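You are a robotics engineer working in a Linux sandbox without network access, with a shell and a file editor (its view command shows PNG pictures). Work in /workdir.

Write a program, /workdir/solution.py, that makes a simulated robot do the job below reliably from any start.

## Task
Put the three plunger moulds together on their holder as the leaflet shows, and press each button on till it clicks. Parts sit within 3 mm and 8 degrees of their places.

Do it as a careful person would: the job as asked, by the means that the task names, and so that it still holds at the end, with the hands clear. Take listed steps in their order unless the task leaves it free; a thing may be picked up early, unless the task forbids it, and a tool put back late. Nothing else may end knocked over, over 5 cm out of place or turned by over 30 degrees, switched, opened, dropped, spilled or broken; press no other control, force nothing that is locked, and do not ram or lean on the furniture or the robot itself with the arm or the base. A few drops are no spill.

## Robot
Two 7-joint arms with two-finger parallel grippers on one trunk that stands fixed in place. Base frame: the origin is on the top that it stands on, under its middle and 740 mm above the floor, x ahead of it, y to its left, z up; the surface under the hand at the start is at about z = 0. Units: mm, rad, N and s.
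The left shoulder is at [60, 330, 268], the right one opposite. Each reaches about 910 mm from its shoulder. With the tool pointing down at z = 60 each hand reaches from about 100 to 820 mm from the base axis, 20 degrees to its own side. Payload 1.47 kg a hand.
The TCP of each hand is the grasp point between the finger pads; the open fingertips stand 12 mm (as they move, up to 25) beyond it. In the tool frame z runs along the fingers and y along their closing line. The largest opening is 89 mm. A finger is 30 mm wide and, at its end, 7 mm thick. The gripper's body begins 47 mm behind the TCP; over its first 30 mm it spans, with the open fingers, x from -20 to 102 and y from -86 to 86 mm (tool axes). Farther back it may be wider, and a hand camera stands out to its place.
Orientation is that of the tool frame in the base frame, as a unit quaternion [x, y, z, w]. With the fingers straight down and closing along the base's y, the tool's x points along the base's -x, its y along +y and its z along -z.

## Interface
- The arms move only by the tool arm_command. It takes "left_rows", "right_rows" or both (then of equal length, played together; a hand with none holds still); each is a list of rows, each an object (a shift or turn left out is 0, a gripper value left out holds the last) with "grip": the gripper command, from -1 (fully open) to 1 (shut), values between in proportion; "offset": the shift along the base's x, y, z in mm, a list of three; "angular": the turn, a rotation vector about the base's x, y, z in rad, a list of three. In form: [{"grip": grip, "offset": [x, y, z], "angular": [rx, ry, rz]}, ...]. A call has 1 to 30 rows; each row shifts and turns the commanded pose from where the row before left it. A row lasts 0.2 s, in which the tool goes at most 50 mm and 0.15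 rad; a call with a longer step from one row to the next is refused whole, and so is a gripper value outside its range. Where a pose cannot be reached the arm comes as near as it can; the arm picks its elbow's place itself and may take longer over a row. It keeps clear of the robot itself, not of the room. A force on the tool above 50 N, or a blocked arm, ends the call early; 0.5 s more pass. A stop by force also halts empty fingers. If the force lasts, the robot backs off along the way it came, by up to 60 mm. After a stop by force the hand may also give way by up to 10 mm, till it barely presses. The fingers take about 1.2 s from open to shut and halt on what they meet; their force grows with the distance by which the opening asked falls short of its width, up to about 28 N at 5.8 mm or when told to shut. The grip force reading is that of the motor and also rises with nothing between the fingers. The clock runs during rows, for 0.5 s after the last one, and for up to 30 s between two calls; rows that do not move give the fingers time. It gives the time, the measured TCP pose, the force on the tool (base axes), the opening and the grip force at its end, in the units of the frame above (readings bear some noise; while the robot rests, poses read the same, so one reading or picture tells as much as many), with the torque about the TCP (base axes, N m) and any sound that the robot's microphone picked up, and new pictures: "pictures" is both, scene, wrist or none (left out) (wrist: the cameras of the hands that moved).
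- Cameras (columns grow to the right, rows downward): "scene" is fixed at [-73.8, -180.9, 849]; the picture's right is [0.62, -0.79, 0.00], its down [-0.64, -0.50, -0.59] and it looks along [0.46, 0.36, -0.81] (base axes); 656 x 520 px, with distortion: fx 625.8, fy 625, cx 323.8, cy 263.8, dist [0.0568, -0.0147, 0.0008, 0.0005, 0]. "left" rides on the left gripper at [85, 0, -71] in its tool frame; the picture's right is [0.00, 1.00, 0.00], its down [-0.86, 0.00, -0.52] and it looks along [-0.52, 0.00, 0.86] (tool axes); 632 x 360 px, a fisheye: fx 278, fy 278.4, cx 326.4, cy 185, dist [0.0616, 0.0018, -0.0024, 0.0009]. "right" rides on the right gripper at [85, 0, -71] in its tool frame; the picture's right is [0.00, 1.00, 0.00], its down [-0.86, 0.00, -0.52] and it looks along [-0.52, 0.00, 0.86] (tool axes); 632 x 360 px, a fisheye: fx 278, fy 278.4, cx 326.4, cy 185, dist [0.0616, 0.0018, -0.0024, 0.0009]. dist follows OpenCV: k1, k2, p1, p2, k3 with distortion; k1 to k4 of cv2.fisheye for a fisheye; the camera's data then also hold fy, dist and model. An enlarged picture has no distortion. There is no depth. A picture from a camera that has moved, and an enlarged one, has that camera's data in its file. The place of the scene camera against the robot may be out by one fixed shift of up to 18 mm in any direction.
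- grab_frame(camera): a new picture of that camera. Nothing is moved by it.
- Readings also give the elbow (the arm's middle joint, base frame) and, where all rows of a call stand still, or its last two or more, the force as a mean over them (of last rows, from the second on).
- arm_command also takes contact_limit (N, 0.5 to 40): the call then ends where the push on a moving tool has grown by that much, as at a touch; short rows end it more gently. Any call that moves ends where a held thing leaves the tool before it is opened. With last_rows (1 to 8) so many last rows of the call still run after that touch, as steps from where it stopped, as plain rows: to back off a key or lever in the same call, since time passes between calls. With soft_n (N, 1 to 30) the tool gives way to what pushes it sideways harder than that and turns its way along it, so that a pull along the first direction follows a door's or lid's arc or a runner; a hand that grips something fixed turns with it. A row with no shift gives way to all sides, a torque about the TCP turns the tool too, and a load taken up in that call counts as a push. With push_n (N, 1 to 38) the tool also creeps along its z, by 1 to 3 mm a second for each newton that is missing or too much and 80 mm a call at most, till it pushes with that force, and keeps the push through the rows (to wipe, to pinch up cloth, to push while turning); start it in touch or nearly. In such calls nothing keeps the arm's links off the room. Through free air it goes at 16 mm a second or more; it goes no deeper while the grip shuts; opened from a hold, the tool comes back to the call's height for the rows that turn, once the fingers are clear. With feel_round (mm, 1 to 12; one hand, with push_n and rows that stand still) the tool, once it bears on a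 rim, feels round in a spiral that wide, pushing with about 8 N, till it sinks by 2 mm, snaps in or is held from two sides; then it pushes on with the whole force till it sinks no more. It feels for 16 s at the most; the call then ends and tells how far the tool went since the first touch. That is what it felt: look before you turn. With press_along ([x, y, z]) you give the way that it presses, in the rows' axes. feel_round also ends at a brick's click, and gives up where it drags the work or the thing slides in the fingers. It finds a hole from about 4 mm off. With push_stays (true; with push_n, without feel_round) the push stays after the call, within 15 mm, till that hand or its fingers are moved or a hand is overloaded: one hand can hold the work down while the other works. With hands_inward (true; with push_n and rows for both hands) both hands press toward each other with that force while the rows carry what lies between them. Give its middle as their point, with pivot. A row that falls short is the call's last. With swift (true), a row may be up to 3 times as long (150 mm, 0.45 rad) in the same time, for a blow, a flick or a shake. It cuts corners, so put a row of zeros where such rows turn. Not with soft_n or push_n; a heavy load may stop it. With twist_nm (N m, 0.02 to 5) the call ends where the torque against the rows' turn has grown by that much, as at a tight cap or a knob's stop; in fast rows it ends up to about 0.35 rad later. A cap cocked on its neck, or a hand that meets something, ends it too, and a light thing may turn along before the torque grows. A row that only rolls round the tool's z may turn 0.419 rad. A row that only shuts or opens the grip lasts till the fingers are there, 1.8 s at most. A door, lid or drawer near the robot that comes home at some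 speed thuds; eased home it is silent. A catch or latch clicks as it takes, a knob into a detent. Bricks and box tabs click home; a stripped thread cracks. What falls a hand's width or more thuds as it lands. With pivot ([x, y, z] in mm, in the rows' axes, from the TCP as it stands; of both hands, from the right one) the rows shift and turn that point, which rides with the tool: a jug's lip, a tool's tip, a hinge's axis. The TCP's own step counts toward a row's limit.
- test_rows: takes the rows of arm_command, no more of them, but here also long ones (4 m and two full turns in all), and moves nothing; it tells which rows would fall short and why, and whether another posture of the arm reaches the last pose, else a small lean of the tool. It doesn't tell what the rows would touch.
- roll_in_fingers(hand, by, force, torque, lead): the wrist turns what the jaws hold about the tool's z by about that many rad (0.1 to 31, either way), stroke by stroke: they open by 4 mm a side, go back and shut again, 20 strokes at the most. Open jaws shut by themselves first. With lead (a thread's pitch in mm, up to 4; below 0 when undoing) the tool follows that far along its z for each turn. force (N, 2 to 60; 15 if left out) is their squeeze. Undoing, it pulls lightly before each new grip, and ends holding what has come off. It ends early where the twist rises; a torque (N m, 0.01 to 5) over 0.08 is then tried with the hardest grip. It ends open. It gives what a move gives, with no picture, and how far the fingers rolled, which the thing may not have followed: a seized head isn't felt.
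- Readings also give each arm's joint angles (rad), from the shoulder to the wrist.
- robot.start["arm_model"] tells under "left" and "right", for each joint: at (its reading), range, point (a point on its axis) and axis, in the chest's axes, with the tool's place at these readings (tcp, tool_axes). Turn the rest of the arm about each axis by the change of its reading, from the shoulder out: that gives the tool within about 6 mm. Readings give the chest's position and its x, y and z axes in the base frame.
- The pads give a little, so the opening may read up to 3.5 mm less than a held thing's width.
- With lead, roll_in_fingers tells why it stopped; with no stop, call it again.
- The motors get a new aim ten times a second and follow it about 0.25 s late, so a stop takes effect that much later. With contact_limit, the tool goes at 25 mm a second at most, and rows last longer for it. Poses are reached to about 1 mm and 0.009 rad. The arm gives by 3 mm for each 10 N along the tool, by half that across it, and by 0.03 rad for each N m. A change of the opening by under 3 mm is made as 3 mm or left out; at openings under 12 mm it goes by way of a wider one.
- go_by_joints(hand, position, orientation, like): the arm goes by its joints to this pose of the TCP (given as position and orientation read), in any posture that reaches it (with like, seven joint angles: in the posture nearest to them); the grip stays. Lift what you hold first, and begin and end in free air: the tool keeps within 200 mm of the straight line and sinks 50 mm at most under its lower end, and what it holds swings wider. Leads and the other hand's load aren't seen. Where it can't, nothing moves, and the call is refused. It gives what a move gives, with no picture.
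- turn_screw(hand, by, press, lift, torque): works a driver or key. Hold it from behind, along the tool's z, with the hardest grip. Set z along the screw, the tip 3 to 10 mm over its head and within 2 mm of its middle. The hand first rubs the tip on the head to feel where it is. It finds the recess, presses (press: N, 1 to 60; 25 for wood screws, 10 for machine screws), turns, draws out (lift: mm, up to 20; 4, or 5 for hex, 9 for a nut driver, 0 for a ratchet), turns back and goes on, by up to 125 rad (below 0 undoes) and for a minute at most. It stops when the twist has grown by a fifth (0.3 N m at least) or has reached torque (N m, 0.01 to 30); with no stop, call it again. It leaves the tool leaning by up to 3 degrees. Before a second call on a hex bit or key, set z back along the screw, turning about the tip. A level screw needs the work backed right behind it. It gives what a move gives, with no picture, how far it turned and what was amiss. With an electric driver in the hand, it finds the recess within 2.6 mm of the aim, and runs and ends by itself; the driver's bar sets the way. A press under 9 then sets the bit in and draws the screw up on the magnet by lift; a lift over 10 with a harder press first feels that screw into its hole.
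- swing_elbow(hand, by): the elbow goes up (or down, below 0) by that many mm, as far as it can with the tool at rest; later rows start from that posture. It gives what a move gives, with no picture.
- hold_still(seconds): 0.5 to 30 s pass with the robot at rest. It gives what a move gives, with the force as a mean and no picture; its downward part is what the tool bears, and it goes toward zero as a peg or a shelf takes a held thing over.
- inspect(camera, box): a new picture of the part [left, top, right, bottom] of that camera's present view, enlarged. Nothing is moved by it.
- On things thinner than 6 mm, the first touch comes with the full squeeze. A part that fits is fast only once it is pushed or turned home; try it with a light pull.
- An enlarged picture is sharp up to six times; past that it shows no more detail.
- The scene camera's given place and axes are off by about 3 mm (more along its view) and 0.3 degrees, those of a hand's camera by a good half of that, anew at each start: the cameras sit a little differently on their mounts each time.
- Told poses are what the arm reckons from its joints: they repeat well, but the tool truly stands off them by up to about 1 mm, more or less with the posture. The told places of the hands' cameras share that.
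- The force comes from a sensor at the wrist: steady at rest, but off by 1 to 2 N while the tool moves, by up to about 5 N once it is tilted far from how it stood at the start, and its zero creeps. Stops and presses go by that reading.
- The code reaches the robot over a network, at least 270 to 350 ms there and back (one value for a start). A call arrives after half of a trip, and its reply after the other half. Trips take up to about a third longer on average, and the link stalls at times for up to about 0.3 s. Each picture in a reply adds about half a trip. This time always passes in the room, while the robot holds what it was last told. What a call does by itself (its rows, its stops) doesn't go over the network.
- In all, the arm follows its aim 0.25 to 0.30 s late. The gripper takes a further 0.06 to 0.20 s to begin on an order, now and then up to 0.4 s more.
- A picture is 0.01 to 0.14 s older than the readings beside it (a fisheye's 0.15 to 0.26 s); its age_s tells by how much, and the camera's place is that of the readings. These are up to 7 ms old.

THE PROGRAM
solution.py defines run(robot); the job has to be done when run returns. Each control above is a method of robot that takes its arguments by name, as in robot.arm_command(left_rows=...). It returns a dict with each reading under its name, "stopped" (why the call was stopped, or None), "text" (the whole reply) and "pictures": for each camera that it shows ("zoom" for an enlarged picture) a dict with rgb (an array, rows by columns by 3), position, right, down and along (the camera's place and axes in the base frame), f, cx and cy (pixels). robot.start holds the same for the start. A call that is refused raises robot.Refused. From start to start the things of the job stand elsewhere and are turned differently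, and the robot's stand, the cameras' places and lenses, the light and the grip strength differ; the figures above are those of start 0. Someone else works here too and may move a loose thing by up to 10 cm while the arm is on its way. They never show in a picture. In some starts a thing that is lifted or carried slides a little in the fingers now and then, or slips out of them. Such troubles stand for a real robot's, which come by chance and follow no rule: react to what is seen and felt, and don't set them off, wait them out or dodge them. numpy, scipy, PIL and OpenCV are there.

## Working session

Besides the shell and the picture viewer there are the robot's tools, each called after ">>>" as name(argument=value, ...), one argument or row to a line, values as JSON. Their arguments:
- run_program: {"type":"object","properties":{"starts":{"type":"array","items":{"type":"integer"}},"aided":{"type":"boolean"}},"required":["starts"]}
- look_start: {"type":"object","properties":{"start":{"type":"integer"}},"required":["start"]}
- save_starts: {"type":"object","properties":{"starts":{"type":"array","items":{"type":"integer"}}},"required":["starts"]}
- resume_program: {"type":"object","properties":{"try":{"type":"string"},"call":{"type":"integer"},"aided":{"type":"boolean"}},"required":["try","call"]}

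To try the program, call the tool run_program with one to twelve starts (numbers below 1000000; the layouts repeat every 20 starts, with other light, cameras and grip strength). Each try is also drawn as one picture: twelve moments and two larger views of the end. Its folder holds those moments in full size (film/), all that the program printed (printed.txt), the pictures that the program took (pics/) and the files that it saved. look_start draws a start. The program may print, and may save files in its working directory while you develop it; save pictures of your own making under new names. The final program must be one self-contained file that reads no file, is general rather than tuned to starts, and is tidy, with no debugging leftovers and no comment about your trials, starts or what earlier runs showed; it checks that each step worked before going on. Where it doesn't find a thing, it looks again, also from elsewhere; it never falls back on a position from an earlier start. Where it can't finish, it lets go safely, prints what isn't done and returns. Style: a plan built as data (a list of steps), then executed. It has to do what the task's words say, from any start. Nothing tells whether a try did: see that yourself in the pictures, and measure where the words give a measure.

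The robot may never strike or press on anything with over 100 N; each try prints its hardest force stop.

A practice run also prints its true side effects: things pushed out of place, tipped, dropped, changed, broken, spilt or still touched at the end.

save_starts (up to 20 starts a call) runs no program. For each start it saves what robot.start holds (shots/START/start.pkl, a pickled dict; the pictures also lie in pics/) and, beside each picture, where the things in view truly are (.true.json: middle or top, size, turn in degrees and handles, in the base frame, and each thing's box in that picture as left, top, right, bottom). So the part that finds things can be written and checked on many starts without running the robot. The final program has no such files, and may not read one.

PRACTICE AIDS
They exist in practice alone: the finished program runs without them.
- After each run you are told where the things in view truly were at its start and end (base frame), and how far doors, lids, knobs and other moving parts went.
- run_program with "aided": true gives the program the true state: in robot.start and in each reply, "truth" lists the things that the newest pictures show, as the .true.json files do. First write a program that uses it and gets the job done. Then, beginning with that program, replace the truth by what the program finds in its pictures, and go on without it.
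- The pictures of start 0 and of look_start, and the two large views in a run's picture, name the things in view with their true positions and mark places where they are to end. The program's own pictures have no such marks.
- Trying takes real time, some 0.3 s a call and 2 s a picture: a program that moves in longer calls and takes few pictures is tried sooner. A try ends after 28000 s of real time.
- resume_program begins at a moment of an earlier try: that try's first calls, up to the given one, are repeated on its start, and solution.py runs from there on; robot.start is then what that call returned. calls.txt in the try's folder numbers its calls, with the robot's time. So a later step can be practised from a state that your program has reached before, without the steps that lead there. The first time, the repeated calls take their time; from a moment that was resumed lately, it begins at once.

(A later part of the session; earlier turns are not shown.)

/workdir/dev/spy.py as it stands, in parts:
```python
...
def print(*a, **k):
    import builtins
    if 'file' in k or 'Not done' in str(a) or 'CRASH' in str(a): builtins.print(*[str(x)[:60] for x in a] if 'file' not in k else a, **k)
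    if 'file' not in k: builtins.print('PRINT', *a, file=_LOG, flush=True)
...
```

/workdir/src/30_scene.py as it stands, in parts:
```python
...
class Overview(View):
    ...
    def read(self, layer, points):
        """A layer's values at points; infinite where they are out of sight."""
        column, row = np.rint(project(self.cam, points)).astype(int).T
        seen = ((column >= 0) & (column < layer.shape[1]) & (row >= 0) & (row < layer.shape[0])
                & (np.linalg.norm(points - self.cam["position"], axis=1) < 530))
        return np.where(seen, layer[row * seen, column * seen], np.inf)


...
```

>>> run_program(
  starts=[89,90,91,92,93,94,95,96,97,98,99,100],
  aided=true,
)

```text
start 89: the program ran to its end; ended at 916 s after 589 calls; force stops 0; side effects: none; picture: runs/019_start89/film.png
truly, at the start (base frame, mm): round stamp middle [249.0, 268.0, 32.0], turned -92.0 degrees; round mould cup middle [242.0, -81.0, 15.0], turned -141.0 degrees; mould spring middle [363.0, 110.0, 10.0], turned -14.0 degrees; square stamp middle [190.0, 36.0, 32.0], turned 141.0 degrees; square mould cup middle [324.0, -135.0, 15.0], turned 155.0 degrees; mould spring middle [159.0, 93.0, 10.0], turned 71.0 degrees; hexagon stamp middle [369.0, 208.0, 32.0], turned -49.0 degrees; hexagon mould cup middle [378.0, -67.0, 15.0], turned -90.0 degrees; mould spring middle [404.0, 150.0, 10.0], turned 90.0 degrees; mould button middle [385.0, -193.0, 8.0], turned 8.0 degrees; mould button middle [237.0, -157.0, 8.0], turned 132.0 degrees; mould button middle [367.0, 61.0, 8.0], turned 44.0 degrees; leaflet middle [572.0, 90.0, 133.0], turned -90.0 degrees; press barrel middle [383.0, -290.0, 44.0], turned -90.0 degrees; press die middle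 [293.0, -240.0, 4.0], turned -90.0 degrees
truly, at the end (base frame, mm): round mould cup middle [293.0, 166.0, 30.0], turned -146.0 degrees; mould spring middle [293.0, 14.0, 55.0], turned -13.0 degrees; square stamp middle [293.0, 90.0, 42.0], turned 180.0 degrees; square mould cup middle [293.0, 90.0, 30.0], turned 180.0 degrees; mould spring middle [294.0, 90.0, 55.0], turned 22.0 degrees; hexagon stamp middle [293.0, 14.0, 42.0], turned -30.0 degrees; hexagon mould cup middle [293.0, 14.0, 30.0], turned -90.0 degrees; mould spring middle [294.0, 166.0, 55.0], turned 81.0 degrees; mould button middle [293.0, 14.0, 74.0], turned -24.0 degrees; mould button middle [294.0, 166.0, 74.0], turned 128.0 degrees; mould button middle [293.0, 90.0, 74.0], turned 43.0 degrees; leaflet middle [572.0, -440.0, 133.0], turned -90.0 degrees; press piston middle [288.0, -555.0, 35.0], turned -90.0 degrees; press barrel middle [383.0, -290.0, 44.0], turned -90.0 degrees; press die middle [293.0, -315.0, 4.0], turned -90.0 degrees

start 90: the program ran to its end; ended at 829 s after 501 calls; force stops 0; side effects: none; picture: runs/019_start90/film.png
truly, at the start (base frame, mm): round stamp middle [407.0, 107.0, 32.0], turned -62.0 degrees; round mould cup middle [407.0, -222.0, 15.0], turned -36.0 degrees; mould spring middle [479.0, 296.0, 10.0], turned -93.0 degrees; square stamp middle [263.0, -88.0, 32.0], turned 28.0 degrees; square mould cup middle [237.0, -3.0, 15.0], turned 19.0 degrees; mould spring middle [381.0, 248.0, 10.0], turned -122.0 degrees; hexagon stamp middle [358.0, 304.0, 32.0], turned 24.0 degrees; hexagon mould cup middle [419.0, -56.0, 15.0], turned 114.0 degrees; mould spring middle [228.0, -202.0, 10.0], turned 41.0 degrees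; mould button middle [157.0, -35.0, 8.0], turned -80.0 degrees; mould button middle [160.0, 163.0, 8.0], turned -69.0 degrees; mould button middle [434.0, 185.0, 8.0], turned -175.0 degrees; leaflet middle [622.0, 40.0, 133.0], turned -90.0 degrees; press barrel middle [433.0, -340.0, 44.0], turned -90.0 degrees; press die middle [343.0, -290.0, 4.0], turned -90.0 degrees; press die middle [258.0, -290.0, 4.0], turned -90.0 degrees
truly, at the end (base frame, mm): round stamp middle [343.0, 116.0, 42.0], turned -54.0 degrees; round mould cup middle [342.0, 116.0, 30.0], turned -34.0 degrees; mould spring middle [342.0, 115.0, 55.0], turned -81.0 degrees; square stamp middle [342.0, 41.0, 42.0], turned 0.0 degrees; square mould cup middle [342.0, 41.0, 30.0], turned 0.0 degrees; mould spring middle [341.0, 41.0, 55.0], turned -126.0 degrees; hexagon stamp middle [343.0, -36.0, 42.0], turned 30.0 degrees; hexagon mould cup middle [343.0, -37.0, 30.0], turned 94.0 degrees; mould spring middle [317.0, 11.0, 20.0], turned 35.0 degrees; mould button middle [157.0, -35.0, 8.0], turned -80.0 degrees; mould button middle [160.0, 163.0, 8.0], turned -69.0 degrees; mould button middle [434.0, 185.0, 8.0], turned -175.0 degrees; leaflet middle [622.0, -490.0, 133.0], turned -90.0 degrees; press piston middle [338.0, -605.0, 35.0], turned -90.0 degrees; press barrel middle [433.0, -340.0, 44.0], turned -90.0 degrees; press die middle [343.0, -365.0, 4.0], turned -90.0 degrees
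Not done: put a spring on the hexagon mould; put a button on

start 91: the program ran to its end; ended at 625 s after 378 calls; force stops 0; side effects: none; picture: runs/019_start91/film.png
truly, at the start (base frame, mm): round stamp middle [289.0, -145.0, 32.0], turned 85.0 degrees; round mould cup middle [279.0, 109.0, 15.0], turned -165.0 degrees; mould spring middle [232.0, 136.0, 10.0], turned 176.0 degrees; square stamp middle [481.0, 117.0, 32.0], turned -6.0 degrees; square mould cup middle [394.0, -174.0, 15.0], turned -154.0 degrees; mould spring middle [334.0, 312.0, 10.0], turned 157.0 degrees; hexagon stamp middle [465.0, 236.0, 32.0], turned 157.0 degrees; hexagon mould cup middle [188.0, -23.0, 15.0], turned 128.0 degrees; mould spring middle [440.0, -67.0, 10.0], turned -140.0 degrees; mould button middle [193.0, 43.0, 8.0], turned -154.0 degrees; mould button middle [221.0, -98.0, 8.0], turned 158.0 degrees; mould button middle [427.0, -22.0, 8.0], turned 104.0 degrees; leaflet middle [617.0, 7.0, 133.0], turned -90.0 degrees; press barrel middle [433.0, -340.0, 44.0], turned -90.0 degrees; press die middle [343.0, -290.0, 4.0], turned -90.0 degrees; press die middle [258.0, -290.0, 4.0], turned -90.0 degrees
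truly, at the end (base frame, mm): round stamp middle [343.0, 116.0, 42.0], turned -176.0 degrees; round mould cup middle [17.0, 90.0, 15.0], turned -105.0 degrees; mould spring middle [232.0, 137.0, 10.0], turned 176.0 degrees; square stamp middle [343.0, 41.0, 42.0], turned 0.0 degrees; square mould cup middle [394.0, -174.0, 15.0], turned -154.0 degrees; mould spring middle [334.0, 312.0, 10.0], turned 157.0 degrees; hexagon stamp middle [343.0, -35.0, 42.0], turned 150.0 degrees; hexagon mould cup middle [188.0, -23.0, 15.0], turned 128.0 degrees; mould spring middle [440.0, -67.0, 10.0], turned -140.0 degrees; mould button middle [193.0, 43.0, 8.0], turned -154.0 degrees; mould button middle [221.0, -98.0, 8.0], turned 158.0 degrees; mould button middle [427.0, -22.0, 8.0], turned 104.0 degrees; leaflet middle [622.0, -490.0, 133.0], turned -90.0 degrees; press piston middle [338.0, -605.0, 35.0], turned -90.0 degrees; press barrel middle [433.0, -340.0, 44.0], turned -90.0 degrees; press die middle [343.0, -365.0, 4.0], turned -90.0 degrees
Not done: put the round cup over its stamp; put the square c

start 92: the program ran to its end; ended at 846 s after 523 calls; force stops 0; side effects: none; picture: runs/019_start92/film.png
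truly, at the start (base frame, mm): round stamp middle [192.0, 80.0, 32.0], turned -36.0 degrees; round mould cup middle [241.0, 7.0, 15.0], turned -97.0 degrees; mould spring middle [257.0, 121.0, 10.0], turned 162.0 degrees; square stamp middle [331.0, 237.0, 32.0], turned 168.0 degrees; square mould cup middle [387.0, -196.0, 15.0], turned 109.0 degrees; mould spring middle [489.0, 99.0, 10.0], turned 86.0 degrees; hexagon stamp middle [237.0, -194.0, 32.0], turned 151.0 degrees; hexagon mould cup middle [429.0, 76.0, 15.0], turned 60.0 degrees; mould spring middle [274.0, 69.0, 10.0], turned 104.0 degrees; mould button middle [418.0, -45.0, 8.0], turned 67.0 degrees; mould button middle [202.0, -71.0, 8.0], turned 15.0 degrees; mould button middle [289.0, -94.0, 8.0], turned -72.0 degrees; leaflet middle [622.0, 40.0, 133.0], turned -90.0 degrees; press barrel middle [433.0, -340.0, 44.0], turned -90.0 degrees; press die middle [343.0, -290.0, 4.0], turned -90.0 degrees; press die middle [258.0, -290.0, 4.0], turned -90.0 degrees
truly, at the end (base frame, mm): round mould cup middle [344.0, 117.0, 30.0], turned -47.0 degrees; mould spring middle [343.0, -37.0, 55.0], turned -85.0 degrees; square stamp middle [343.0, 40.0, 42.0], turned 180.0 degrees; square mould cup middle [343.0, 39.0, 30.0], turned 90.0 degrees; mould spring middle [343.0, 39.0, 55.0], turned 126.0 degrees; hexagon stamp middle [343.0, -36.0, 42.0], turned 150.0 degrees; hexagon mould cup middle [343.0, -36.0, 30.0], turned 90.0 degrees; mould spring middle [344.0, 117.0, 55.0], turned 159.0 degrees; mould button middle [343.0, 117.0, 74.0], turned 67.0 degrees; mould button middle [343.0, 40.0, 74.0], turned 19.0 degrees; mould button middle [343.0, -36.0, 74.0], turned -164.0 degrees; leaflet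 middle [622.0, -490.0, 133.0], turned -90.0 degrees; press piston middle [338.0, -605.0, 35.0], turned -90.0 degrees; press barrel middle [433.0, -340.0, 44.0], turned -90.0 degrees; press die middle [343.0, -365.0, 4.0], turned -90.0 degrees; press ring middle [253.0, -365.0, 11.0], turned -60.0 degrees

start 93: the program ran to its end; ended at 999 s after 631 calls; force stops 0; side effects: none; picture: runs/019_start93/film.png
truly, at the start (base frame, mm): round stamp middle [335.0, 254.0, 32.0], turned 155.0 degrees; round mould cup middle [170.0, 48.0, 15.0], turned 64.0 degrees; mould spring middle [131.0, 251.0, 10.0], turned 175.0 degrees; square stamp middle [414.0, 30.0, 32.0], turned 61.0 degrees; square mould cup middle [400.0, -203.0, 15.0], turned 99.0 degrees; mould spring middle [306.0, 316.0, 10.0], turned -80.0 degrees; hexagon stamp middle [187.0, 124.0, 32.0], turned -38.0 degrees; hexagon mould cup middle [268.0, 82.0, 15.0], turned -85.0 degrees; mould spring middle [395.0, 208.0, 10.0], turned -60.0 degrees; mould button middle [242.0, 8.0, 8.0], turned -21.0 degrees; mould button middle [255.0, 138.0, 8.0], turned 2.0 degrees; mould button middle [222.0, -56.0, 8.0], turned 35.0 degrees; leaflet middle [584.0, 113.0, 133.0], turned -88.0 degrees; press barrel middle [433.0, -340.0, 44.0], turned -90.0 degrees; press die middle [343.0, -290.0, 4.0], turned -90.0 degrees
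truly, at the end (base frame, mm): round stamp middle [343.0, 116.0, 42.0], turned 163.0 degrees; round mould cup middle [343.0, 116.0, 30.0], turned 57.0 degrees; mould spring middle [343.0, 39.0, 55.0], turned -67.0 degrees; square stamp middle [342.0, 40.0, 42.0], turned 90.0 degrees; square mould cup middle [342.0, 39.0, 30.0], turned 90.0 degrees; mould spring middle [343.0, 116.0, 55.0], turned -84.0 degrees; hexagon stamp middle [342.0, -36.0, 42.0], turned -90.0 degrees; hexagon mould cup middle [342.0, -36.0, 30.0], turned -30.0 degrees; mould spring middle [416.0, 87.0, 7.0], turned -47.0 degrees; mould button middle [242.0, 8.0, 8.0], turned -21.0 degrees; mould button middle [255.0, 138.0, 8.0], turned 2.0 degrees; leaflet middle [622.0, -490.0, 133.0], turned -90.0 degrees; press piston middle [338.0, -605.0, 35.0], turned -90.0 degrees; press barrel middle [433.0, -340.0, 44.0], turned -90.0 degrees; press die middle [343.0, -365.0, 4.0], turned -90.0 degrees; press ring middle [253.0, -365.0, 11.0], turned -60.0 degrees
Not done: put a spring on the hexagon mould; put a button on

start 94: the program ran to its end; ended at 1607 s after 953 calls; force stops 0; side effects: none; picture: runs/019_start94/film.png
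truly, at the start (base frame, mm): round stamp middle [121.0, 115.0, 32.0], turned 161.0 degrees; round mould cup middle [469.0, 26.0, 15.0], turned -95.0 degrees; mould spring middle [201.0, 192.0, 10.0], turned -22.0 degrees; square stamp middle [407.0, 311.0, 32.0], turned 146.0 degrees; square mould cup middle [272.0, -118.0, 15.0], turned -14.0 degrees; mould spring middle [69.0, 210.0, 10.0], turned -87.0 degrees; hexagon stamp middle [238.0, 366.0, 32.0], turned -110.0 degrees; hexagon mould cup middle [250.0, 153.0, 15.0], turned -91.0 degrees; mould spring middle [431.0, 212.0, 10.0], turned -113.0 degrees; mould button middle [246.0, 281.0, 8.0], turned -120.0 degrees; mould button middle [214.0, 30.0, 8.0], turned 111.0 degrees; mould button middle [482.0, 80.0, 8.0], turned 97.0 degrees; leaflet middle [624.0, 113.0, 133.0], turned -91.0 degrees; press die middle [343.0, -240.0, 4.0], turned -90.0 degrees; press barrel middle [433.0, -290.0, 44.0], turned -90.0 degrees; press die middle [258.0, -240.0, 4.0], turned -90.0 degrees
truly, at the end (base frame, mm): round mould cup middle [343.0, 166.0, 30.0], turned -64.0 degrees; mould spring middle [344.0, 88.0, 55.0], turned 61.0 degrees; square mould cup middle [344.0, 89.0, 30.0], turned -1.0 degrees; mould spring middle [344.0, 12.0, 55.0], turned -85.0 degrees; hexagon stamp middle [343.0, 13.0, 42.0], turned -90.0 degrees; hexagon mould cup middle [343.0, 14.0, 30.0], turned -90.0 degrees; mould spring middle [342.0, 165.0, 55.0], turned -122.0 degrees; mould button middle [343.0, 165.0, 74.0], turned -120.0 degrees; mould button middle [344.0, 89.0, 74.0], turned 101.0 degrees; mould button middle [515.0, 191.0, 8.0], turned 55.0 degrees; leaflet middle [622.0, -440.0, 133.0], turned -90.0 degrees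; press piston middle [338.0, -555.0, 35.0], turned -90.0 degrees; press barrel middle [433.0, -290.0, 44.0], turned -90.0 degrees; press die middle [343.0, -315.0, 4.0], turned -90.0 degrees; press ring middle [253.0, -315.0, 11.0], turned -60.0 degrees; press die middle [343.0, -240.0, 4.0], turned -90.0 degrees
Not done: put a button on the hexagon mould; press the hexag

start 95: the program ran to its end; ended at 615 s after 364 calls; force stops 0; side effects: none; picture: runs/019_start95/film.png
truly, at the start (base frame, mm): round stamp middle [239.0, 192.0, 32.0], turned -1.0 degrees; round mould cup middle [433.0, 45.0, 15.0], turned -172.0 degrees; mould spring middle [122.0, -107.0, 10.0], turned 172.0 degrees; square stamp middle [197.0, 117.0, 32.0], turned -124.0 degrees; square mould cup middle [63.0, -98.0, 15.0], turned -44.0 degrees; mould spring middle [292.0, -91.0, 10.0], turned -34.0 degrees; hexagon stamp middle [235.0, -163.0, 32.0], turned 177.0 degrees; hexagon mould cup middle [299.0, -230.0, 15.0], turned 3.0 degrees; mould spring middle [456.0, 135.0, 10.0], turned -110.0 degrees; mould button middle [254.0, 80.0, 8.0], turned 75.0 degrees; mould button middle [341.0, -148.0, 8.0], turned -64.0 degrees; mould button middle [410.0, -92.0, 8.0], turned -91.0 degrees; leaflet middle [608.0, 48.0, 133.0], turned -91.0 degrees; press barrel middle [433.0, -340.0, 44.0], turned -90.0 degrees; press die middle [343.0, -290.0, 4.0], turned -90.0 degrees; press die middle [258.0, -290.0, 4.0], turned -90.0 degrees
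truly, at the end (base frame, mm): round stamp middle [343.0, 116.0, 42.0], turned 7.0 degrees; round mould cup middle [343.0, 115.0, 30.0], turned -164.0 degrees; mould spring middle [122.0, -107.0, 10.0], turned 172.0 degrees; square stamp middle [343.0, 40.0, 42.0], turned -90.0 degrees; square mould cup middle [294.0, 52.0, 16.0], turned -68.0 degrees; mould spring middle [292.0, -91.0, 10.0], turned -34.0 degrees; hexagon stamp middle [343.0, -36.0, 42.0], turned 150.0 degrees; hexagon mould cup middle [299.0, -230.0, 15.0], turned 3.0 degrees; mould spring middle [456.0, 135.0, 10.0], turned -110.0 degrees; mould button middle [254.0, 80.0, 8.0], turned 75.0 degrees; mould button middle [341.0, -148.0, 8.0], turned -64.0 degrees; mould button middle [410.0, -92.0, 8.0], turned -91.0 degrees; leaflet middle [622.0, -490.0, 133.0], turned -90.0 degrees; press piston middle [338.0, -605.0, 35.0], turned -90.0 degrees; press barrel middle [433.0, -340.0, 44.0], turned -90.0 degrees; press die middle [343.0, -365.0, 4.0], turned -90.0 degrees
Not done: put the square cup over its stamp; put the hexagon

start 96: the program ran to its end; ended at 790 s after 497 calls; force stops 0; side effects: none; picture: runs/019_start96/film.png
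truly, at the start (base frame, mm): round stamp middle [425.0, 48.0, 32.0], turned 103.0 degrees; round mould cup middle [258.0, 24.0, 15.0], turned 32.0 degrees; mould spring middle [429.0, 118.0, 10.0], turned -149.0 degrees; square stamp middle [454.0, 173.0, 32.0], turned -3.0 degrees; square mould cup middle [134.0, 6.0, 15.0], turned 137.0 degrees; mould spring middle [290.0, 191.0, 10.0], turned 167.0 degrees; hexagon stamp middle [142.0, 124.0, 32.0], turned 98.0 degrees; hexagon mould cup middle [425.0, -38.0, 15.0], turned 77.0 degrees; mould spring middle [354.0, 234.0, 10.0], turned -120.0 degrees; mould button middle [315.0, 255.0, 8.0], turned 1.0 degrees; mould button middle [176.0, -126.0, 8.0], turned -65.0 degrees; mould button middle [308.0, -111.0, 8.0], turned 155.0 degrees; leaflet middle [622.0, 40.0, 133.0], turned -90.0 degrees; press die middle [343.0, -290.0, 4.0], turned -90.0 degrees; press barrel middle [433.0, -340.0, 44.0], turned -90.0 degrees; press die middle [258.0, -290.0, 4.0], turned -90.0 degrees
truly, at the end (base frame, mm): round stamp middle [343.0, 116.0, 42.0], turned 81.0 degrees; round mould cup middle [344.0, 115.0, 30.0], turned 43.0 degrees; mould spring middle [344.0, 115.0, 55.0], turned -143.0 degrees; square stamp middle [343.0, 40.0, 42.0], turned 0.0 degrees; square mould cup middle [343.0, 40.0, 30.0], turned 90.0 degrees; mould spring middle [343.0, 38.0, 55.0], turned 179.0 degrees; hexagon stamp middle [343.0, -36.0, 42.0], turned 90.0 degrees; hexagon mould cup middle [343.0, -37.0, 30.0], turned 30.0 degrees; mould spring middle [352.0, 167.0, 10.0], turned -143.0 degrees; mould button middle [315.0, 255.0, 8.0], turned 1.0 degrees; mould button middle [176.0, -126.0, 8.0], turned -65.0 degrees; mould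 button middle [308.0, -111.0, 8.0], turned 155.0 degrees; leaflet middle [622.0, -490.0, 133.0], turned -90.0 degrees; press piston middle [338.0, -605.0, 35.0], turned -90.0 degrees; press barrel middle [433.0, -340.0, 44.0], turned -90.0 degrees; press die middle [343.0, -365.0, 4.0], turned -90.0 degrees
Not done: put a spring on the hexagon mould; put a button on

start 97: the program ran to its end; ended at 1121 s after 664 calls; force stops 0; side effects: none; picture: runs/019_start97/film.png
truly, at the start (base frame, mm): round stamp middle [249.0, 173.0, 32.0], turned -14.0 degrees; round mould cup middle [448.0, -44.0, 15.0], turned 64.0 degrees; mould spring middle [476.0, 266.0, 10.0], turned -174.0 degrees; square stamp middle [303.0, 215.0, 32.0], turned -20.0 degrees; square mould cup middle [218.0, -168.0, 15.0], turned -9.0 degrees; mould spring middle [296.0, 305.0, 10.0], turned -33.0 degrees; hexagon stamp middle [167.0, 75.0, 32.0], turned -53.0 degrees; hexagon mould cup middle [414.0, -213.0, 15.0], turned 94.0 degrees; mould spring middle [345.0, 315.0, 10.0], turned -101.0 degrees; mould button middle [475.0, -159.0, 8.0], turned 120.0 degrees; mould button middle [275.0, -75.0, 8.0], turned -29.0 degrees; mould button middle [389.0, 196.0, 8.0], turned -147.0 degrees; leaflet middle [622.0, 40.0, 133.0], turned -90.0 degrees; press die middle [343.0, -290.0, 4.0], turned -90.0 degrees; press barrel middle [433.0, -340.0, 44.0], turned -90.0 degrees; press die middle [258.0, -290.0, 4.0], turned -90.0 degrees
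truly, at the end (base frame, mm): round stamp middle [343.0, 116.0, 42.0], turned 21.0 degrees; round mould cup middle [343.0, 115.0, 30.0], turned 56.0 degrees; mould spring middle [476.0, 266.0, 10.0], turned -174.0 degrees; square stamp middle [343.0, 40.0, 42.0], turned 90.0 degrees; square mould cup middle [203.0, -171.0, 15.0], turned -179.0 degrees; mould spring middle [296.0, 305.0, 10.0], turned -33.0 degrees; hexagon stamp middle [342.0, -36.0, 42.0], turned -30.0 degrees; hexagon mould cup middle [414.0, -213.0, 15.0], turned 94.0 degrees; mould spring middle [345.0, 315.0, 10.0], turned -101.0 degrees; mould button middle [475.0, -159.0, 8.0], turned 120.0 degrees; mould button middle [275.0, -75.0, 8.0], turned -29.0 degrees; mould button middle [389.0, 196.0, 8.0], turned -147.0 degrees; leaflet middle [622.0, -490.0, 133.0], turned -90.0 degrees; press piston middle [338.0, -605.0, 35.0], turned -90.0 degrees; press barrel middle [433.0, -340.0, 44.0], turned -90.0 degrees; press die middle [343.0, -365.0, 4.0], turned -90.0 degrees
Not done: put the square cup over its stamp; put the hexagon

start 98: the program ran to its end; ended at 786 s after 529 calls; force stops 0; side effects: none; picture: runs/019_start98/film.png
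truly, at the start (base frame, mm): round stamp middle [422.0, 32.0, 32.0], turned -71.0 degrees; round mould cup middle [406.0, 159.0, 15.0], turned 8.0 degrees; mould spring middle [202.0, 157.0, 10.0], turned -15.0 degrees; square stamp middle [372.0, 296.0, 32.0], turned 54.0 degrees; square mould cup middle [423.0, -83.0, 15.0], turned -37.0 degrees; mould spring middle [443.0, 79.0, 10.0], turned -147.0 degrees; hexagon stamp middle [183.0, 284.0, 32.0], turned 135.0 degrees; hexagon mould cup middle [349.0, -169.0, 15.0], turned -90.0 degrees; mould spring middle [432.0, -168.0, 10.0], turned -40.0 degrees; mould button middle [308.0, -69.0, 8.0], turned 46.0 degrees; mould button middle [455.0, 122.0, 8.0], turned -4.0 degrees; mould button middle [467.0, 197.0, 8.0], turned 49.0 degrees; leaflet middle [611.0, 32.0, 133.0], turned -92.0 degrees; press barrel middle [433.0, -290.0, 44.0], turned -90.0 degrees; press die middle [343.0, -240.0, 4.0], turned -90.0 degrees; press die middle [343.0, -315.0, 4.0], turned -90.0 degrees
truly, at the end (base frame, mm): round mould cup middle [342.0, 166.0, 30.0], turned 179.0 degrees; mould spring middle [343.0, 15.0, 55.0], turned 32.0 degrees; square stamp middle [343.0, 90.0, 42.0], turned 90.0 degrees; square mould cup middle [342.0, 89.0, 30.0], turned 0.0 degrees; mould spring middle [342.0, 89.0, 55.0], turned -82.0 degrees; hexagon stamp middle [343.0, 14.0, 42.0], turned 30.0 degrees; hexagon mould cup middle [343.0, 14.0, 30.0], turned -90.0 degrees; mould spring middle [342.0, 166.0, 55.0], turned -36.0 degrees; mould button middle [343.0, 90.0, 74.0], turned 37.0 degrees; mould button middle [343.0, 14.0, 74.0], turned -146.0 degrees; mould button middle [343.0, 167.0, 74.0], turned 49.0 degrees; leaflet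 middle [622.0, -440.0, 133.0], turned -90.0 degrees; press piston middle [338.0, -555.0, 35.0], turned -90.0 degrees; press barrel middle [433.0, -290.0, 44.0], turned -90.0 degrees; press die middle [343.0, -315.0, 4.0], turned -90.0 degrees; press ring middle [253.0, -315.0, 11.0], turned -60.0 degrees

start 99: the program ran to its end; ended at 1364 s after 865 calls; force stops 0; side effects: none; picture: runs/019_start99/film.png
truly, at the start (base frame, mm): round stamp middle [455.0, 77.0, 32.0], turned -152.0 degrees; round mould cup middle [445.0, 171.0, 15.0], turned -155.0 degrees; mould spring middle [477.0, 22.0, 10.0], turned -148.0 degrees; square stamp middle [108.0, 159.0, 32.0], turned 118.0 degrees; square mould cup middle [217.0, 18.0, 15.0], turned 71.0 degrees; mould spring middle [318.0, 257.0, 10.0], turned 32.0 degrees; hexagon stamp middle [376.0, 249.0, 32.0], turned 31.0 degrees; hexagon mould cup middle [183.0, -151.0, 15.0], turned 95.0 degrees; mould spring middle [423.0, -7.0, 10.0], turned 82.0 degrees; mould button middle [209.0, 112.0, 8.0], turned -115.0 degrees; mould button middle [434.0, 264.0, 8.0], turned -149.0 degrees; mould button middle [365.0, 378.0, 8.0], turned 172.0 degrees; leaflet middle [622.0, 90.0, 133.0], turned -90.0 degrees; press barrel middle [433.0, -290.0, 44.0], turned -90.0 degrees; press die middle [343.0, -240.0, 4.0], turned -90.0 degrees; press die middle [258.0, -240.0, 4.0], turned -90.0 degrees
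truly, at the end (base frame, mm): round mould cup middle [343.0, 165.0, 30.0], turned -155.0 degrees; mould spring middle [344.0, 13.0, 55.0], turned -50.0 degrees; square stamp middle [342.0, 90.0, 42.0], turned 90.0 degrees; square mould cup middle [343.0, 90.0, 30.0], turned 90.0 degrees; mould spring middle [343.0, 90.0, 55.0], turned 28.0 degrees; hexagon stamp middle [343.0, 14.0, 42.0], turned 30.0 degrees; hexagon mould cup middle [344.0, 13.0, 30.0], turned 90.0 degrees; mould spring middle [343.0, 165.0, 55.0], turned 79.0 degrees; mould button middle [343.0, 166.0, 74.0], turned -117.0 degrees; mould button middle [203.0, -92.0, 8.0], turned -14.0 degrees; mould button middle [342.0, 90.0, 74.0], turned 177.0 degrees; leaflet middle [622.0, -440.0, 133.0], turned -90.0 degrees; press piston middle [338.0, -555.0, 35.0], turned -90.0 degrees; press barrel middle [433.0, -290.0, 44.0], turned -90.0 degrees; press die middle [343.0, -315.0, 4.0], turned -90.0 degrees; press ring middle [253.0, -315.0, 11.0], turned -60.0 degrees
Not done: put a button on the hexagon mould; press the hexag

start 100: the program ran to its end; ended at 917 s after 500 calls; force stops 0; side effects: none; picture: runs/019_start100/film.png
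truly, at the start (base frame, mm): round stamp middle [340.0, 365.0, 32.0], turned -35.0 degrees; round mould cup middle [431.0, 3.0, 15.0], turned 162.0 degrees; mould spring middle [70.0, 226.0, 10.0], turned -170.0 degrees; square stamp middle [460.0, 303.0, 32.0], turned -176.0 degrees; square mould cup middle [234.0, 36.0, 15.0], turned -37.0 degrees; mould spring middle [287.0, 143.0, 10.0], turned -127.0 degrees; hexagon stamp middle [159.0, 63.0, 32.0], turned 14.0 degrees; hexagon mould cup middle [413.0, 204.0, 15.0], turned 88.0 degrees; mould spring middle [69.0, 86.0, 10.0], turned 9.0 degrees; mould button middle [435.0, 103.0, 8.0], turned -148.0 degrees; mould button middle [263.0, 193.0, 8.0], turned -82.0 degrees; mould button middle [316.0, -27.0, 8.0], turned -133.0 degrees; leaflet middle [622.0, 140.0, 133.0], turned -90.0 degrees; press barrel middle [433.0, -240.0, 44.0], turned -90.0 degrees; press die middle [343.0, -190.0, 4.0], turned -90.0 degrees; press die middle [258.0, -190.0, 4.0], turned -90.0 degrees
truly, at the end (base frame, mm): round stamp middle [343.0, 216.0, 42.0], turned -27.0 degrees; round mould cup middle [401.0, 373.0, 15.0], turned 132.0 degrees; mould spring middle [70.0, 226.0, 10.0], turned -170.0 degrees; square stamp middle [342.0, 140.0, 42.0], turned 180.0 degrees; square mould cup middle [234.0, 36.0, 15.0], turned -37.0 degrees; mould spring middle [287.0, 143.0, 10.0], turned -127.0 degrees; hexagon stamp middle [343.0, 65.0, 42.0], turned 30.0 degrees; hexagon mould cup middle [413.0, 204.0, 15.0], turned 88.0 degrees; mould spring middle [69.0, 86.0, 10.0], turned 9.0 degrees; mould button middle [435.0, 103.0, 8.0], turned -148.0 degrees; mould button middle [263.0, 193.0, 8.0], turned -82.0 degrees; mould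 button middle [316.0, -27.0, 8.0], turned -133.0 degrees; leaflet middle [622.0, -390.0, 133.0], turned -90.0 degrees; press piston middle [338.0, -505.0, 35.0], turned -90.0 degrees; press barrel middle [436.0, -240.0, 44.0], turned -90.0 degrees; press die middle [343.0, -265.0, 4.0], turned -90.0 degrees
Not done: put the round cup over its stamp; put the square c
```

```bash
cd /workdir; cat > dev/rep2.py <<'E'
import sys,glob,re,ast
for d in sorted(glob.glob(f'/workdir/runs/{sys.argv[1]}_*'),key=lambda s:int(s.split('start')[1])):
    L=open(d+'/log.txt').read().split('\n'); out=[]; last=''; prev=None
    for l in L:
        if l.startswith('#'): last=l.split()[0]
        m=None
        if l.startswith('SABOTAGE'): m='\n  '+l[9:].replace('row ','').replace(' of ','/')
        elif l.startswith('ODD'): t=ast.literal_eval(l[4:]); m='[%s %d,%d,%d t%d]'%(t['name'].split()[-1][:3],*t['centre'],t['tilt'])
        elif l.startswith('PRINT') and 'sabotage' not in l: m=re.sub(r'^To [^:]*: ','',l[6:]).replace('the ','').replace(' where one was seen','').replace('had to be set down anew first','ANEW').replace('there is ','')[:42]
        elif 'Error' in l: m=l
        if m and m==prev and 'ANEW' not in m: out[-1]+='+'
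        elif m: out.append((last+' ' if l.startswith('PRINT') else '')+m)
        if m: prev=m
    print('##',d.split('/')[-1],' '.join(out))
E
python dev/rep2.py 019
```

```text
## 019_start89 
  stamp 7/11 
  cup 3/10 
  spring 9/14 [spr 124,93,7 t90] #279 spring ANEW. 
  button 6/20 [but 356,-112,8 t180] #449 button catches on its way in. [but 366,-129,8 t180] #494 button ANEW. [but 399,56,11 t66] #534 button ANEW. #585 All three moulds are together.
## 019_start90 
  stamp 3/21 
  cup 9/19 
  spring 16/21 [spr 317,11,20 t0] #279 no spring is to be seen. #307 no clear way to take spring. #333 no spring is to be seen.+ #387 no spring. #414 no spring is to be seen.+ #468 no spring. #498 Not done: put a spring on hexagon mould; p
## 019_start91 
  stamp 7/14 [sta 247,-20,10 t102] #75 round stamp ANEW. 
  cup 11/14 #185 no clear way to take round cup.++++++ #376 Not done: put round cup over its stamp; pu
## 019_start92 
  stamp 12/15 [sta 427,-5,10 t102] #93 square stamp ANEW. 
  cup 9/12 
  spring 8/10 [spr 169,199,7 t90] #335 spring ANEW. [spr 414,-177,10 t180] #388 button has moved. [spr 344,-35,55 t180] 
  button 6/11 #519 All three moulds are together.
## 019_start93 
  stamp 3/7 
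  cup 9/18 [cup 344,-122,19 t90] #190 square cup ANEW. #279 spring has moved. 
  spring 2/6 [spr 416,87,7 t90] #400 no clear way to take spring. #429 no spring. #459 no clear way to take spring.+ #518 no spring.+ #576 no clear way to take spring.+ #628 Not done: put a spring on hexagon mould; p
## 019_start94 
  stamp 3/13 [sta 62,129,10 t102] #75 round stamp ANEW. [sta 196,-48,10 t102] #113 round stamp ANEW. 
  cup 2/14 #317 spring has moved. 
  spring 12/14 [spr 201,229,7 t90] #419 spring ANEW. #462 no clear way to take spring.++++++ 
  button 10/12 #744 no clear way to take button.+++++++ #949 Not done: put a button on hexagon mould; p
## 019_start95 
  stamp 7/11 
  cup 20/30 [cup 294,52,16 t169] #170 no clear way to take square cup.++++++ #362 Not done: put square cup over its stamp; p
## 019_start96 
  stamp 4/8 
  cup 4/9 
  spring 7/13 #276 no clear way to take spring.+++ #384 no spring. #411 no clear way to take spring.++ #494 Not done: put a spring on hexagon mould; p
## 019_start97 
  stamp 11/15 [sta 280,106,10 t102] #86 stopped in row 9 (left hand): force on too #111 no clear way to take square stamp. #149 square stamp ANEW. 
  cup 14/18 [cup 155,-49,15 t180] #284 square cup catches on its way in. [cup 202,-171,15 t180] #341 square cup catches on its way in. [cup 449,-26,15 t180] #398 square cup catches on its way in.+ [cup 201,-172,15 t180] #514 square cup catches on its way in.++ [cup 203,-171,15 t180] #662 Not done: put square cup over its stamp; p
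## 019_start98 
  stamp 5/10 
  cup 7/11 
  spring 8/12 [spr 257,157,7 t90] #334 spring ANEW. 
  button 10/12 [but 406,72,11 t66] #475 button ANEW. #525 All three moulds are together.
## 019_start99 
  stamp 8/15 
  cup 3/12 
  spring 11/13 #268 spring catches on its way in. 
  button 3/11 [but 321,269,8 t180] #443 button catches on its way in. [but 201,-95,8 t180] #501 button catches on its way in. [but 203,-94,8 t180] #559 button catches on its way in. [but 200,-97,8 t180] #617 button catches on its way in. [but 202,-94,8 t180] #675 button catches on its way in. [but 202,-93,8 t180] #714 button has moved. [but 117,-100,8 t180] #769 button catches on its way in. [but 201,-92,8 t180] #829 button catches on its way in. [but 203,-92,8 t180] #861 Not done: put a button on hexagon mould; p
## 019_start100 
  stamp 3/9 [sta 326,409,10 t102] #59 no clear way to take round stamp. #97 round stamp ANEW. [sta 200,145,10 t102] #137 round stamp ANEW. #217 round cup has moved. 
  cup 17/20 [cup 93,-114,19 t90] #294 round cup ANEW. [cup 207,-83,19 t90] #322 no clear way to take round cup. #360 stopped in row 7 (right hand): force on to #395 round cup has moved. #428 no clear way to take round cup. #471 round cup ANEW. #498 Not done: put round cup over its stamp; pu
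```

```bash
cd /workdir; f(){ echo "--- $1"; awk "/^#$2 /,/^#$3 /" runs/019_start$1/log.txt | grep -v 'look_around\|check_place\|stand_over\|test ok\|release<let_go' | sed 's/; another posture.*//; s/hand would fall short: row [0-9, ]*//' | cut -c1-${4:-200}; }; f 93 385 400 | head -30; f 97 76 112 | head -40; f 100 285 400 230 | awk '!/test/ || n++<4'
```

```text
--- 93
#385 t598 follow<pick<fetch l [136.7 246.9  60.8] F [0.2 0.1 0.5] w 28.8 0.2 E [142 428 537]   
#386 t600 follow<pick<fetch l [136.5 247.7  34.3] F [0.3 0.1 0.3] w 28.8 0.1 E [155 393 542]   
   fit064 pick spring [130.4 250.9   0.4   0.1   0. ] moved [ 1.  -0.   0.1 -0.1] s0.79 err [-0.6 -0.1  0.4] yaw 5.1 mould spring
#388 t602 set_jaws<pick<fetch l [136.4 247.7  34.3] F [0.3 0.2 0.3] w 14.1 28.3 E [155 394 542]   
#389 t609 follow<carry<insert l [333.8  74.5 315.3] F [0.4 0.6 0.2] w 14.1 28.6 E [ 32 476 526]   
#390 t612 follow<carry<insert l [343.4  47.9 122.5] F [0.2 0.3 0. ] w 14.1 27.6 E [123 425 543]   
#391 t613 carry<insert<mount l [343.6  48.  114.3] F [0.3 0.7 0.2] w 14.1 28.3 E [133 422 540]   
   fit065 sight_held spring [343.7  41.4  81.8 114.8   1. ] moved [ 0.1  0.2  1.4 -4.3] s0.91 err [-0.3 -0.4  1.8] yaw 1.8 mould spring
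   fit066 sight_goal square cup [342.   39.8  14.7  89.8   0. ] moved [ 0.2 -1.1  0.9 -0. ] s0.68 err [-0.  -0.2 -0.3] yaw -0.2 square mould cup
#394 t615 insert<mount<run l [343.   45.3 113.8] F [0.3 0.5 0.2] w 14.1 27.5 E [128 412 546]   
#395 t618 insert<mount<run l [343.3  44.7  79.9] F [0.3 0.9 1.2] w 14.1 27.9 E [172 410 531] stopped in row 9 (left hand): the force on the tool changed by as much as was asked; the commanded pose now
#396 t619 set_jaws<release<mount l [343.3  44.7  79.9] F [0.1 0.6 0.1] w 25.9 0.1 E [172 410 531]   
#397 t620 lift_clear<release<mount l [343.3  45.8 128. ] F [0.2 0.5 0. ] w 25.9 0.0 E [114 416 547]   
== spring [414.  90.  10.]
   grasp left price 1.3 w 13.0 (yaw -270 pitch 0) (yaw -277 pitch -0)  cpu 45
#400 t624 follow<fetch<mount l [413.8  90.4 124.9] F [0.1 0.3 0.1] w 29.1 0.0 E [104 297 560]   
--- 97
   grasp left price 0.3 w 8.0 (yaw -175 pitch 0) (yaw -150 pitch -0)  cpu 12
#77 t144 follow<fetch<mount l [166.9  72.7 125. ] F [0.1 0.  0. ] w 23.7 0.1 E [ 91 450 539]   
   fit009 examine  hexagon stamp [167.4  75.1  -0.2   7.3   0. ] s0.66 err [ 0.4  0.1 -0.2] hexagon stamp
== square stamp [278.  82.  32.]
   grasp left price 0.1 w 8.0 (yaw -180 pitch 0) (yaw -180 pitch -0)  cpu 13
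#80 t148 follow<fetch<mount l [277.4  81.2 125.3] F [-0.1 -0.1  0.2] w 23.7 0.1 E [ 98 413 551]   
   fit010 examine  round stamp [286.4  84.1  -1.7   0.    0. ] s0.13 err [  6.4 -21.9  20.3] square stamp
   fit011 examine {'toppled': True} square stamp [279.9  74.6  16.8 -90.1 102. ] s0.61 err [-0.  -0.1  0.2] square stamp
== square stamp [280.  105.9  10.2]
   grasp left price 7.0 w 8.0 (yaw -90 pitch -15) (yaw -171 pitch 70) ASIDE cpu 15
#84 t154 follow<fetch<mount l [279.6 110.8 128.3] F [ 0.3  0.3 -0.1] w 23.7 0.1 E [ 37 459 535]   
#85 t156 follow<pick<fetch l [279.9 110.9  71.1] F [0.2 0.  0.3] w 23.7 0.1 E [ 75 410 553]   
#86 t159 follow<pick<fetch l [279.5 110.2  33.7] F [-0.1  0.3  0.2] w 23.7 0.1 E [134 400 547] stopped in row 9 (left hand): the force on the tool changed by as much as was asked; the commanded pose n
PRINT To set the square stamp in its seat: stopped in row 9 (left hand): the force on the tool changed by as much as was asked; the commanded pose now lies on the row's line, as far along as the tool 
#87 t161 lift_clear<let_go<run l [279.  110.6 128.6] F [0.4 0.  0. ] w 23.7 0.0 E [ 83 510 503]   
SURVEY [342.2  40.   -1.2  90.    0. ] square cup(216,-168;0)0.52 hexagon cup(413,-213;0)0.59 round cup(448,-45;0)0.56 hexagon stamp(165,74;0)0.47 button(389,195;0)0.78 button(474,-160;0)0.80 button(2
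== hexagon stamp [165.3  74.8  30.6]
   grasp left price 0.3 w 8.0 (yaw -221 pitch 0) (yaw -195 pitch -0)  cpu 19
#108 t195 follow<fetch<mount l [164.2  76.5 125.4] F [ 0.2  0.1 -0.2] w 23.7 0.0 E [ 92 457 536]   
   fit013 examine  hexagon stamp [167.5  74.8  -0.3   7.1   0. ] s0.69 err [ 0.5 -0.2 -0.3] hexagon stamp
== square stamp [280.  80.  32.]
   grasp left price 0.1 w 8.0 (yaw -225 pitch 0) (yaw -225 pitch -0)  cpu 20
#111 t199 follow<fetch<mount l [279.2  81.1 125.1] F [ 0.3  0.1 -0.1] w 23.7 0.0 E [ 99 414 550]   
   fit014 examine  hexagon stamp [274.8  85.4   1.5  38.2   0. ] s0.08 err [ -5.2 -20.6  23.5] square stamp
   fit015 examine {'toppled': True} square stamp [279.6  74.1  16.5 -90.1 102. ] s0.64 err [-0.4 -0.6 -0.2] square stamp
== square stamp [279.6 105.4   9.8]
PRINT To set the square stamp in its seat: there is no clear way to take the square stamp.
SURVEY [342.2  40.   -1.2  90.    0. ] round cup(341,-364;0)0.32 square cup(216,-168;0)0.53 hexagon cup(413,-212;0)0.56 round cup(447,-45;0)0.53 hexagon stamp(165,74;0)0.47 button(475,-158;0)0.81 butt
== hexagon stamp [165.1  74.4  30.6]
   grasp left price 0.2 w 8.0 (yaw -263 pitch 0) (yaw -240 pitch -0)  cpu 25
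#134 t240 follow<fetch<mount l [164.3  74.  125.1] F [0.2 0.  0. ] w 24.0 0.1 E [ 92 454 537]   
   fit017 examine  hexagon stamp [166.8  74.5  -0.2   7.3   0. ] s0.67 err [-0.2 -0.5 -0.2] hexagon stamp
== square stamp [278.  82.  32.]
   grasp left price 0.2 w 8.0 (yaw -270 pitch 0) (yaw -270 pitch -0)  cpu 26
#137 t243 follow<fetch<mount l [277.1  81.7 125.3] F [ 0.3  0.  -0.1] w 24.0 0.1 E [100 417 549]   
   fit018 examine  square stamp [277.8  86.1  -0.4   5.3   0. ] s0.19 err [ -2.2 -19.9  21.6] square stamp
   fit019 examine {'toppled': True} square stamp [279.2  74.   16.8 -90.1 102. ] s0.71 err [-0.8 -0.7  0.1] square stamp
== square stamp [279.2 105.3  10.1]
   grasp left price 10.3 w 8.0 (yaw -90 pitch 0) (yaw -171 pitch 70) ASIDE cpu 28
--- 100
   grasp left price 11.7 w 30.0 (yaw -346 pitch -15) (yaw -326 pitch -25) ASIDE cpu 45
#286 t525 follow<fetch<mount l [  92.5 -117.3  126.8] F [-0.7  0.6  0.2] w 46.1 0.1 E [ 39 243 552]   
#287 t526 follow<pick<fetch l [  92.5 -117.2   74.9] F [-0.1  0.3  0.2] w 46.1 0.1 E [ 25 216 541]   
#288 t529 follow<pick<fetch l [  92.4 -117.1   30. ] F [-0.3  0.3  0.5] w 46.1 0.1 E [ 10 188 525]   
   fit042 pick round cup [  96.7 -128.6   18.2  103.4   90. ] moved [-0.1 -0.1  0.4 -0.2] s1.14 err [ 0.2 -0.  -0.8] yaw 0.4 round mould cup
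#290 t531 set_jaws<pick<fetch l [  92.4 -117.1   29.9] F [-0.3  0.2  0.3] w 30.1 27.7 E [ 10 188 525]   
#291 t535 follow<carry<mount l [200.1 -85.9  39.3] F [-0.6  0.1  0.8] w 30.1 27.7 E [  9 172 515]   
#292 t537 carry<mount<run l [200.3 -86.   31.5] F [-0.8 -0.1  0.9] w 30.1 27.5 E [  8 166 510]   
#293 t538 set_jaws<release<mount l [200.2 -85.9  31.5] F [-1.1 -0.2  1. ] w 42.5 0.2 E [  8 166 510]   
#294 t540 lift_clear<release<mount l [200.3 -86.  128.3] F [-0.5  0.1  0.8] w 42.5 0.1 E [ 33 225 545]   
PRINT To put the round cup over its stamp: the round cup had to be set down anew first.
ODD {'name': 'round mould cup', 'centre': [207.0, -83.0, 19.0], 'size': [36.0, 36.0, 30.0], 'yaw': -146.0, 'tilt': 90, 'foot_top_z': [-5.0, 43.0]}
SURVEY [343.1 141.4  -1.3  90.3   0. ] hexagon cup(413,205;0)0.55 square cup(233,36;0)0.48 button(316,-26;0)0.71 button(261,193;0)0.72 button(435,104;0)0.76 spring(72,224;0)0.74 spring(70,84;0)0.71 spring(286,144;0)0.71
== round cup [206. -86.  15.]
   grasp left price 0.3 w 37.4 (yaw -195 pitch 0) (yaw -217 pitch -0)  cpu 48
#322 t588 follow<fetch<mount l [205.5 -86.9 122. ] F [ 0.3  0.7 -0.7] w 52.7 0.0 E [ 75 263 557]   
   fit046 examine  round cup [211.3 -84.4  -0.2   0.    0. ] s0.21 err [ 4.3 -1.4 -4.2] round mould cup
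   fit047 examine {'toppled': True} round cup [216.6 -95.   17.3 123.7  90. ] s0.92 err [ 1.2  0.5 -1.7] round mould cup
== round cup [208.2 -82.5  17.3]
PRINT To put the round cup over its stamp: there is no clear way to take the round cup.
SURVEY [343.1 141.4  -1.3  90.3   0. ] square cup(234,36;0)0.50 hexagon cup(414,204;0)0.55 button(316,-26;0)0.73 button(435,103;0)0.74 button(262,193;0)0.75 spring(70,224;0)0.76 spring(70,84;0)0.69 spring(286,144;0)0.69
== round cup [ 344. -264.   15.]
#351 t638 soar<park<engage l [388.3 608.4 341.3] F [ 0.   1.  -0.4] w 59.9 0.0 E [ -7 467 524]   
#352 t640 soar<park<engage l [385.5 610.8 339.8] F [ 0.   0.5 -0.2] w 59.9 0.1 E [ -9 468 523]   
   grasp right price 3.0 w 37.4 (yaw -75 pitch 0) (yaw -42 pitch -0)  cpu 53
#354 t646 follow<fetch<mount r [ 343.6 -262.8  122.3] F [0.1 0.  0.3] w 53.6 0.0 E [  20 -488  516]   
   fit051 examine  round cup [ 341.5 -257.2   -2.2    0.     0. ] s0.49 err [-1.5  7.8  8.8] press die
   fit052 examine {'toppled': True} round cup [ 340.6 -253.9   28.4  180.   180. ] s0.40 err [-2.4 11.1  9.4] press die
== round cup [ 341.5 -257.2   12.8]
   grasp right price 2.7 w 37.4 (yaw -75 pitch 0) (yaw -42 pitch -0)  cpu 54
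#358 t650 follow<fetch<mount r [ 341.1 -256.6  121.9] F [-0.1 -0.1  0.4] w 53.6 0.0 E [  22 -488  518]   
#359 t652 follow<pick<fetch r [ 341.5 -256.4   61.1] F [-0.6  0.2  0.3] w 53.6 0.1 E [  63 -442  543]   
#360 t654 follow<pick<fetch r [ 341.9 -255.9   39.7] F [-0.2 -0.5  0.2] w 53.6 0.1 E [  82 -418  551] stopped in row 7 (right hand): the force on the tool changed by as much as was asked; the commanded pose now lies on the row's l
PRINT To put the round cup over its stamp: stopped in row 7 (right hand): the force on the tool changed by as much as was asked; the commanded pose now lies on the row's line, as far along as the tool got.
#361 t656 lift_clear<let_go<run r [ 341.3 -256.9  122.7] F [-0.3 -0.2 -0.1] w 53.6 0.0 E [  25 -491  516]   
#362 t661 soar<park<engage r [ 469.  -460.   340.4] F [-0.1 -0.1  0.2] w 53.6 0.1 E [  49 -388  560]   
SURVEY [343.1 141.4  -1.3  90.3   0. ] hexagon cup(414,204;0)0.55 square cup(233,36;0)0.51 button(316,-25;0)0.72 button(435,103;0)0.75 button(262,193;0)0.69 spring(74,224;0)0.68 spring(72,84;0)0.64 spring(286,144;0)0.58
== round cup [ 344. -262.   15.]
   grasp left price 7.8 w 37.4 (yaw -420 pitch 0) (yaw -217 pitch -0)  cpu 57
#389 t708 follow<fetch<mount l [ 342.8 -261.4  122.1] F [0.2 1.2 0. ] w 52.7 0.1 E [271 159 390]   
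   fit056 examine  round cup [ 340.4 -257.2   -2.5    0.     0. ] s0.50 err [-2.6  7.8  8.5] press die
   fit057 examine {'toppled': True} round cup [ 342.  -260.8   31.2  180.   180. ] s0.37 err [-1.   4.2 12.2] press die
== round cup [ 340.4 -257.2   12.5]
   grasp left price 5.7 w 37.4 (yaw -405 pitch 0) (yaw -217 pitch -0)  cpu 58
#393 t712 follow<fetch<mount l [ 339.2 -256.7  122.3] F [ 0.3  0.9 -0.1] w 52.7 0.1 E [271 165 394]   
#394 t713 follow<pick<fetch l [ 339.1 -256.4   61.5] F [ 0.3  1.  -0.2] w 52.7 0.1 E [280 159 374]   
#395 t716 follow<pick<fetch l [ 339.  -256.8   29.5] F [0.1 0.9 0.1] w 52.7 0.2 E [283 155 361]   
   fit058 pick round cup [ 334.5 -255.8   -5.8    0.     0. ] moved [-5.9  1.4 -3.4  0. ] s0.31 err [ 127.5 -172.8   -9.8] yaw -4.0 round mould cup
PRINT To put the round cup over its stamp: the round cup has moved.
#397 t718 lift_clear<let_go<run l [ 338.8 -256.3  121.9] F [0.1 1.  0. ] w 52.7 0.1 E [271 165 396]   
```

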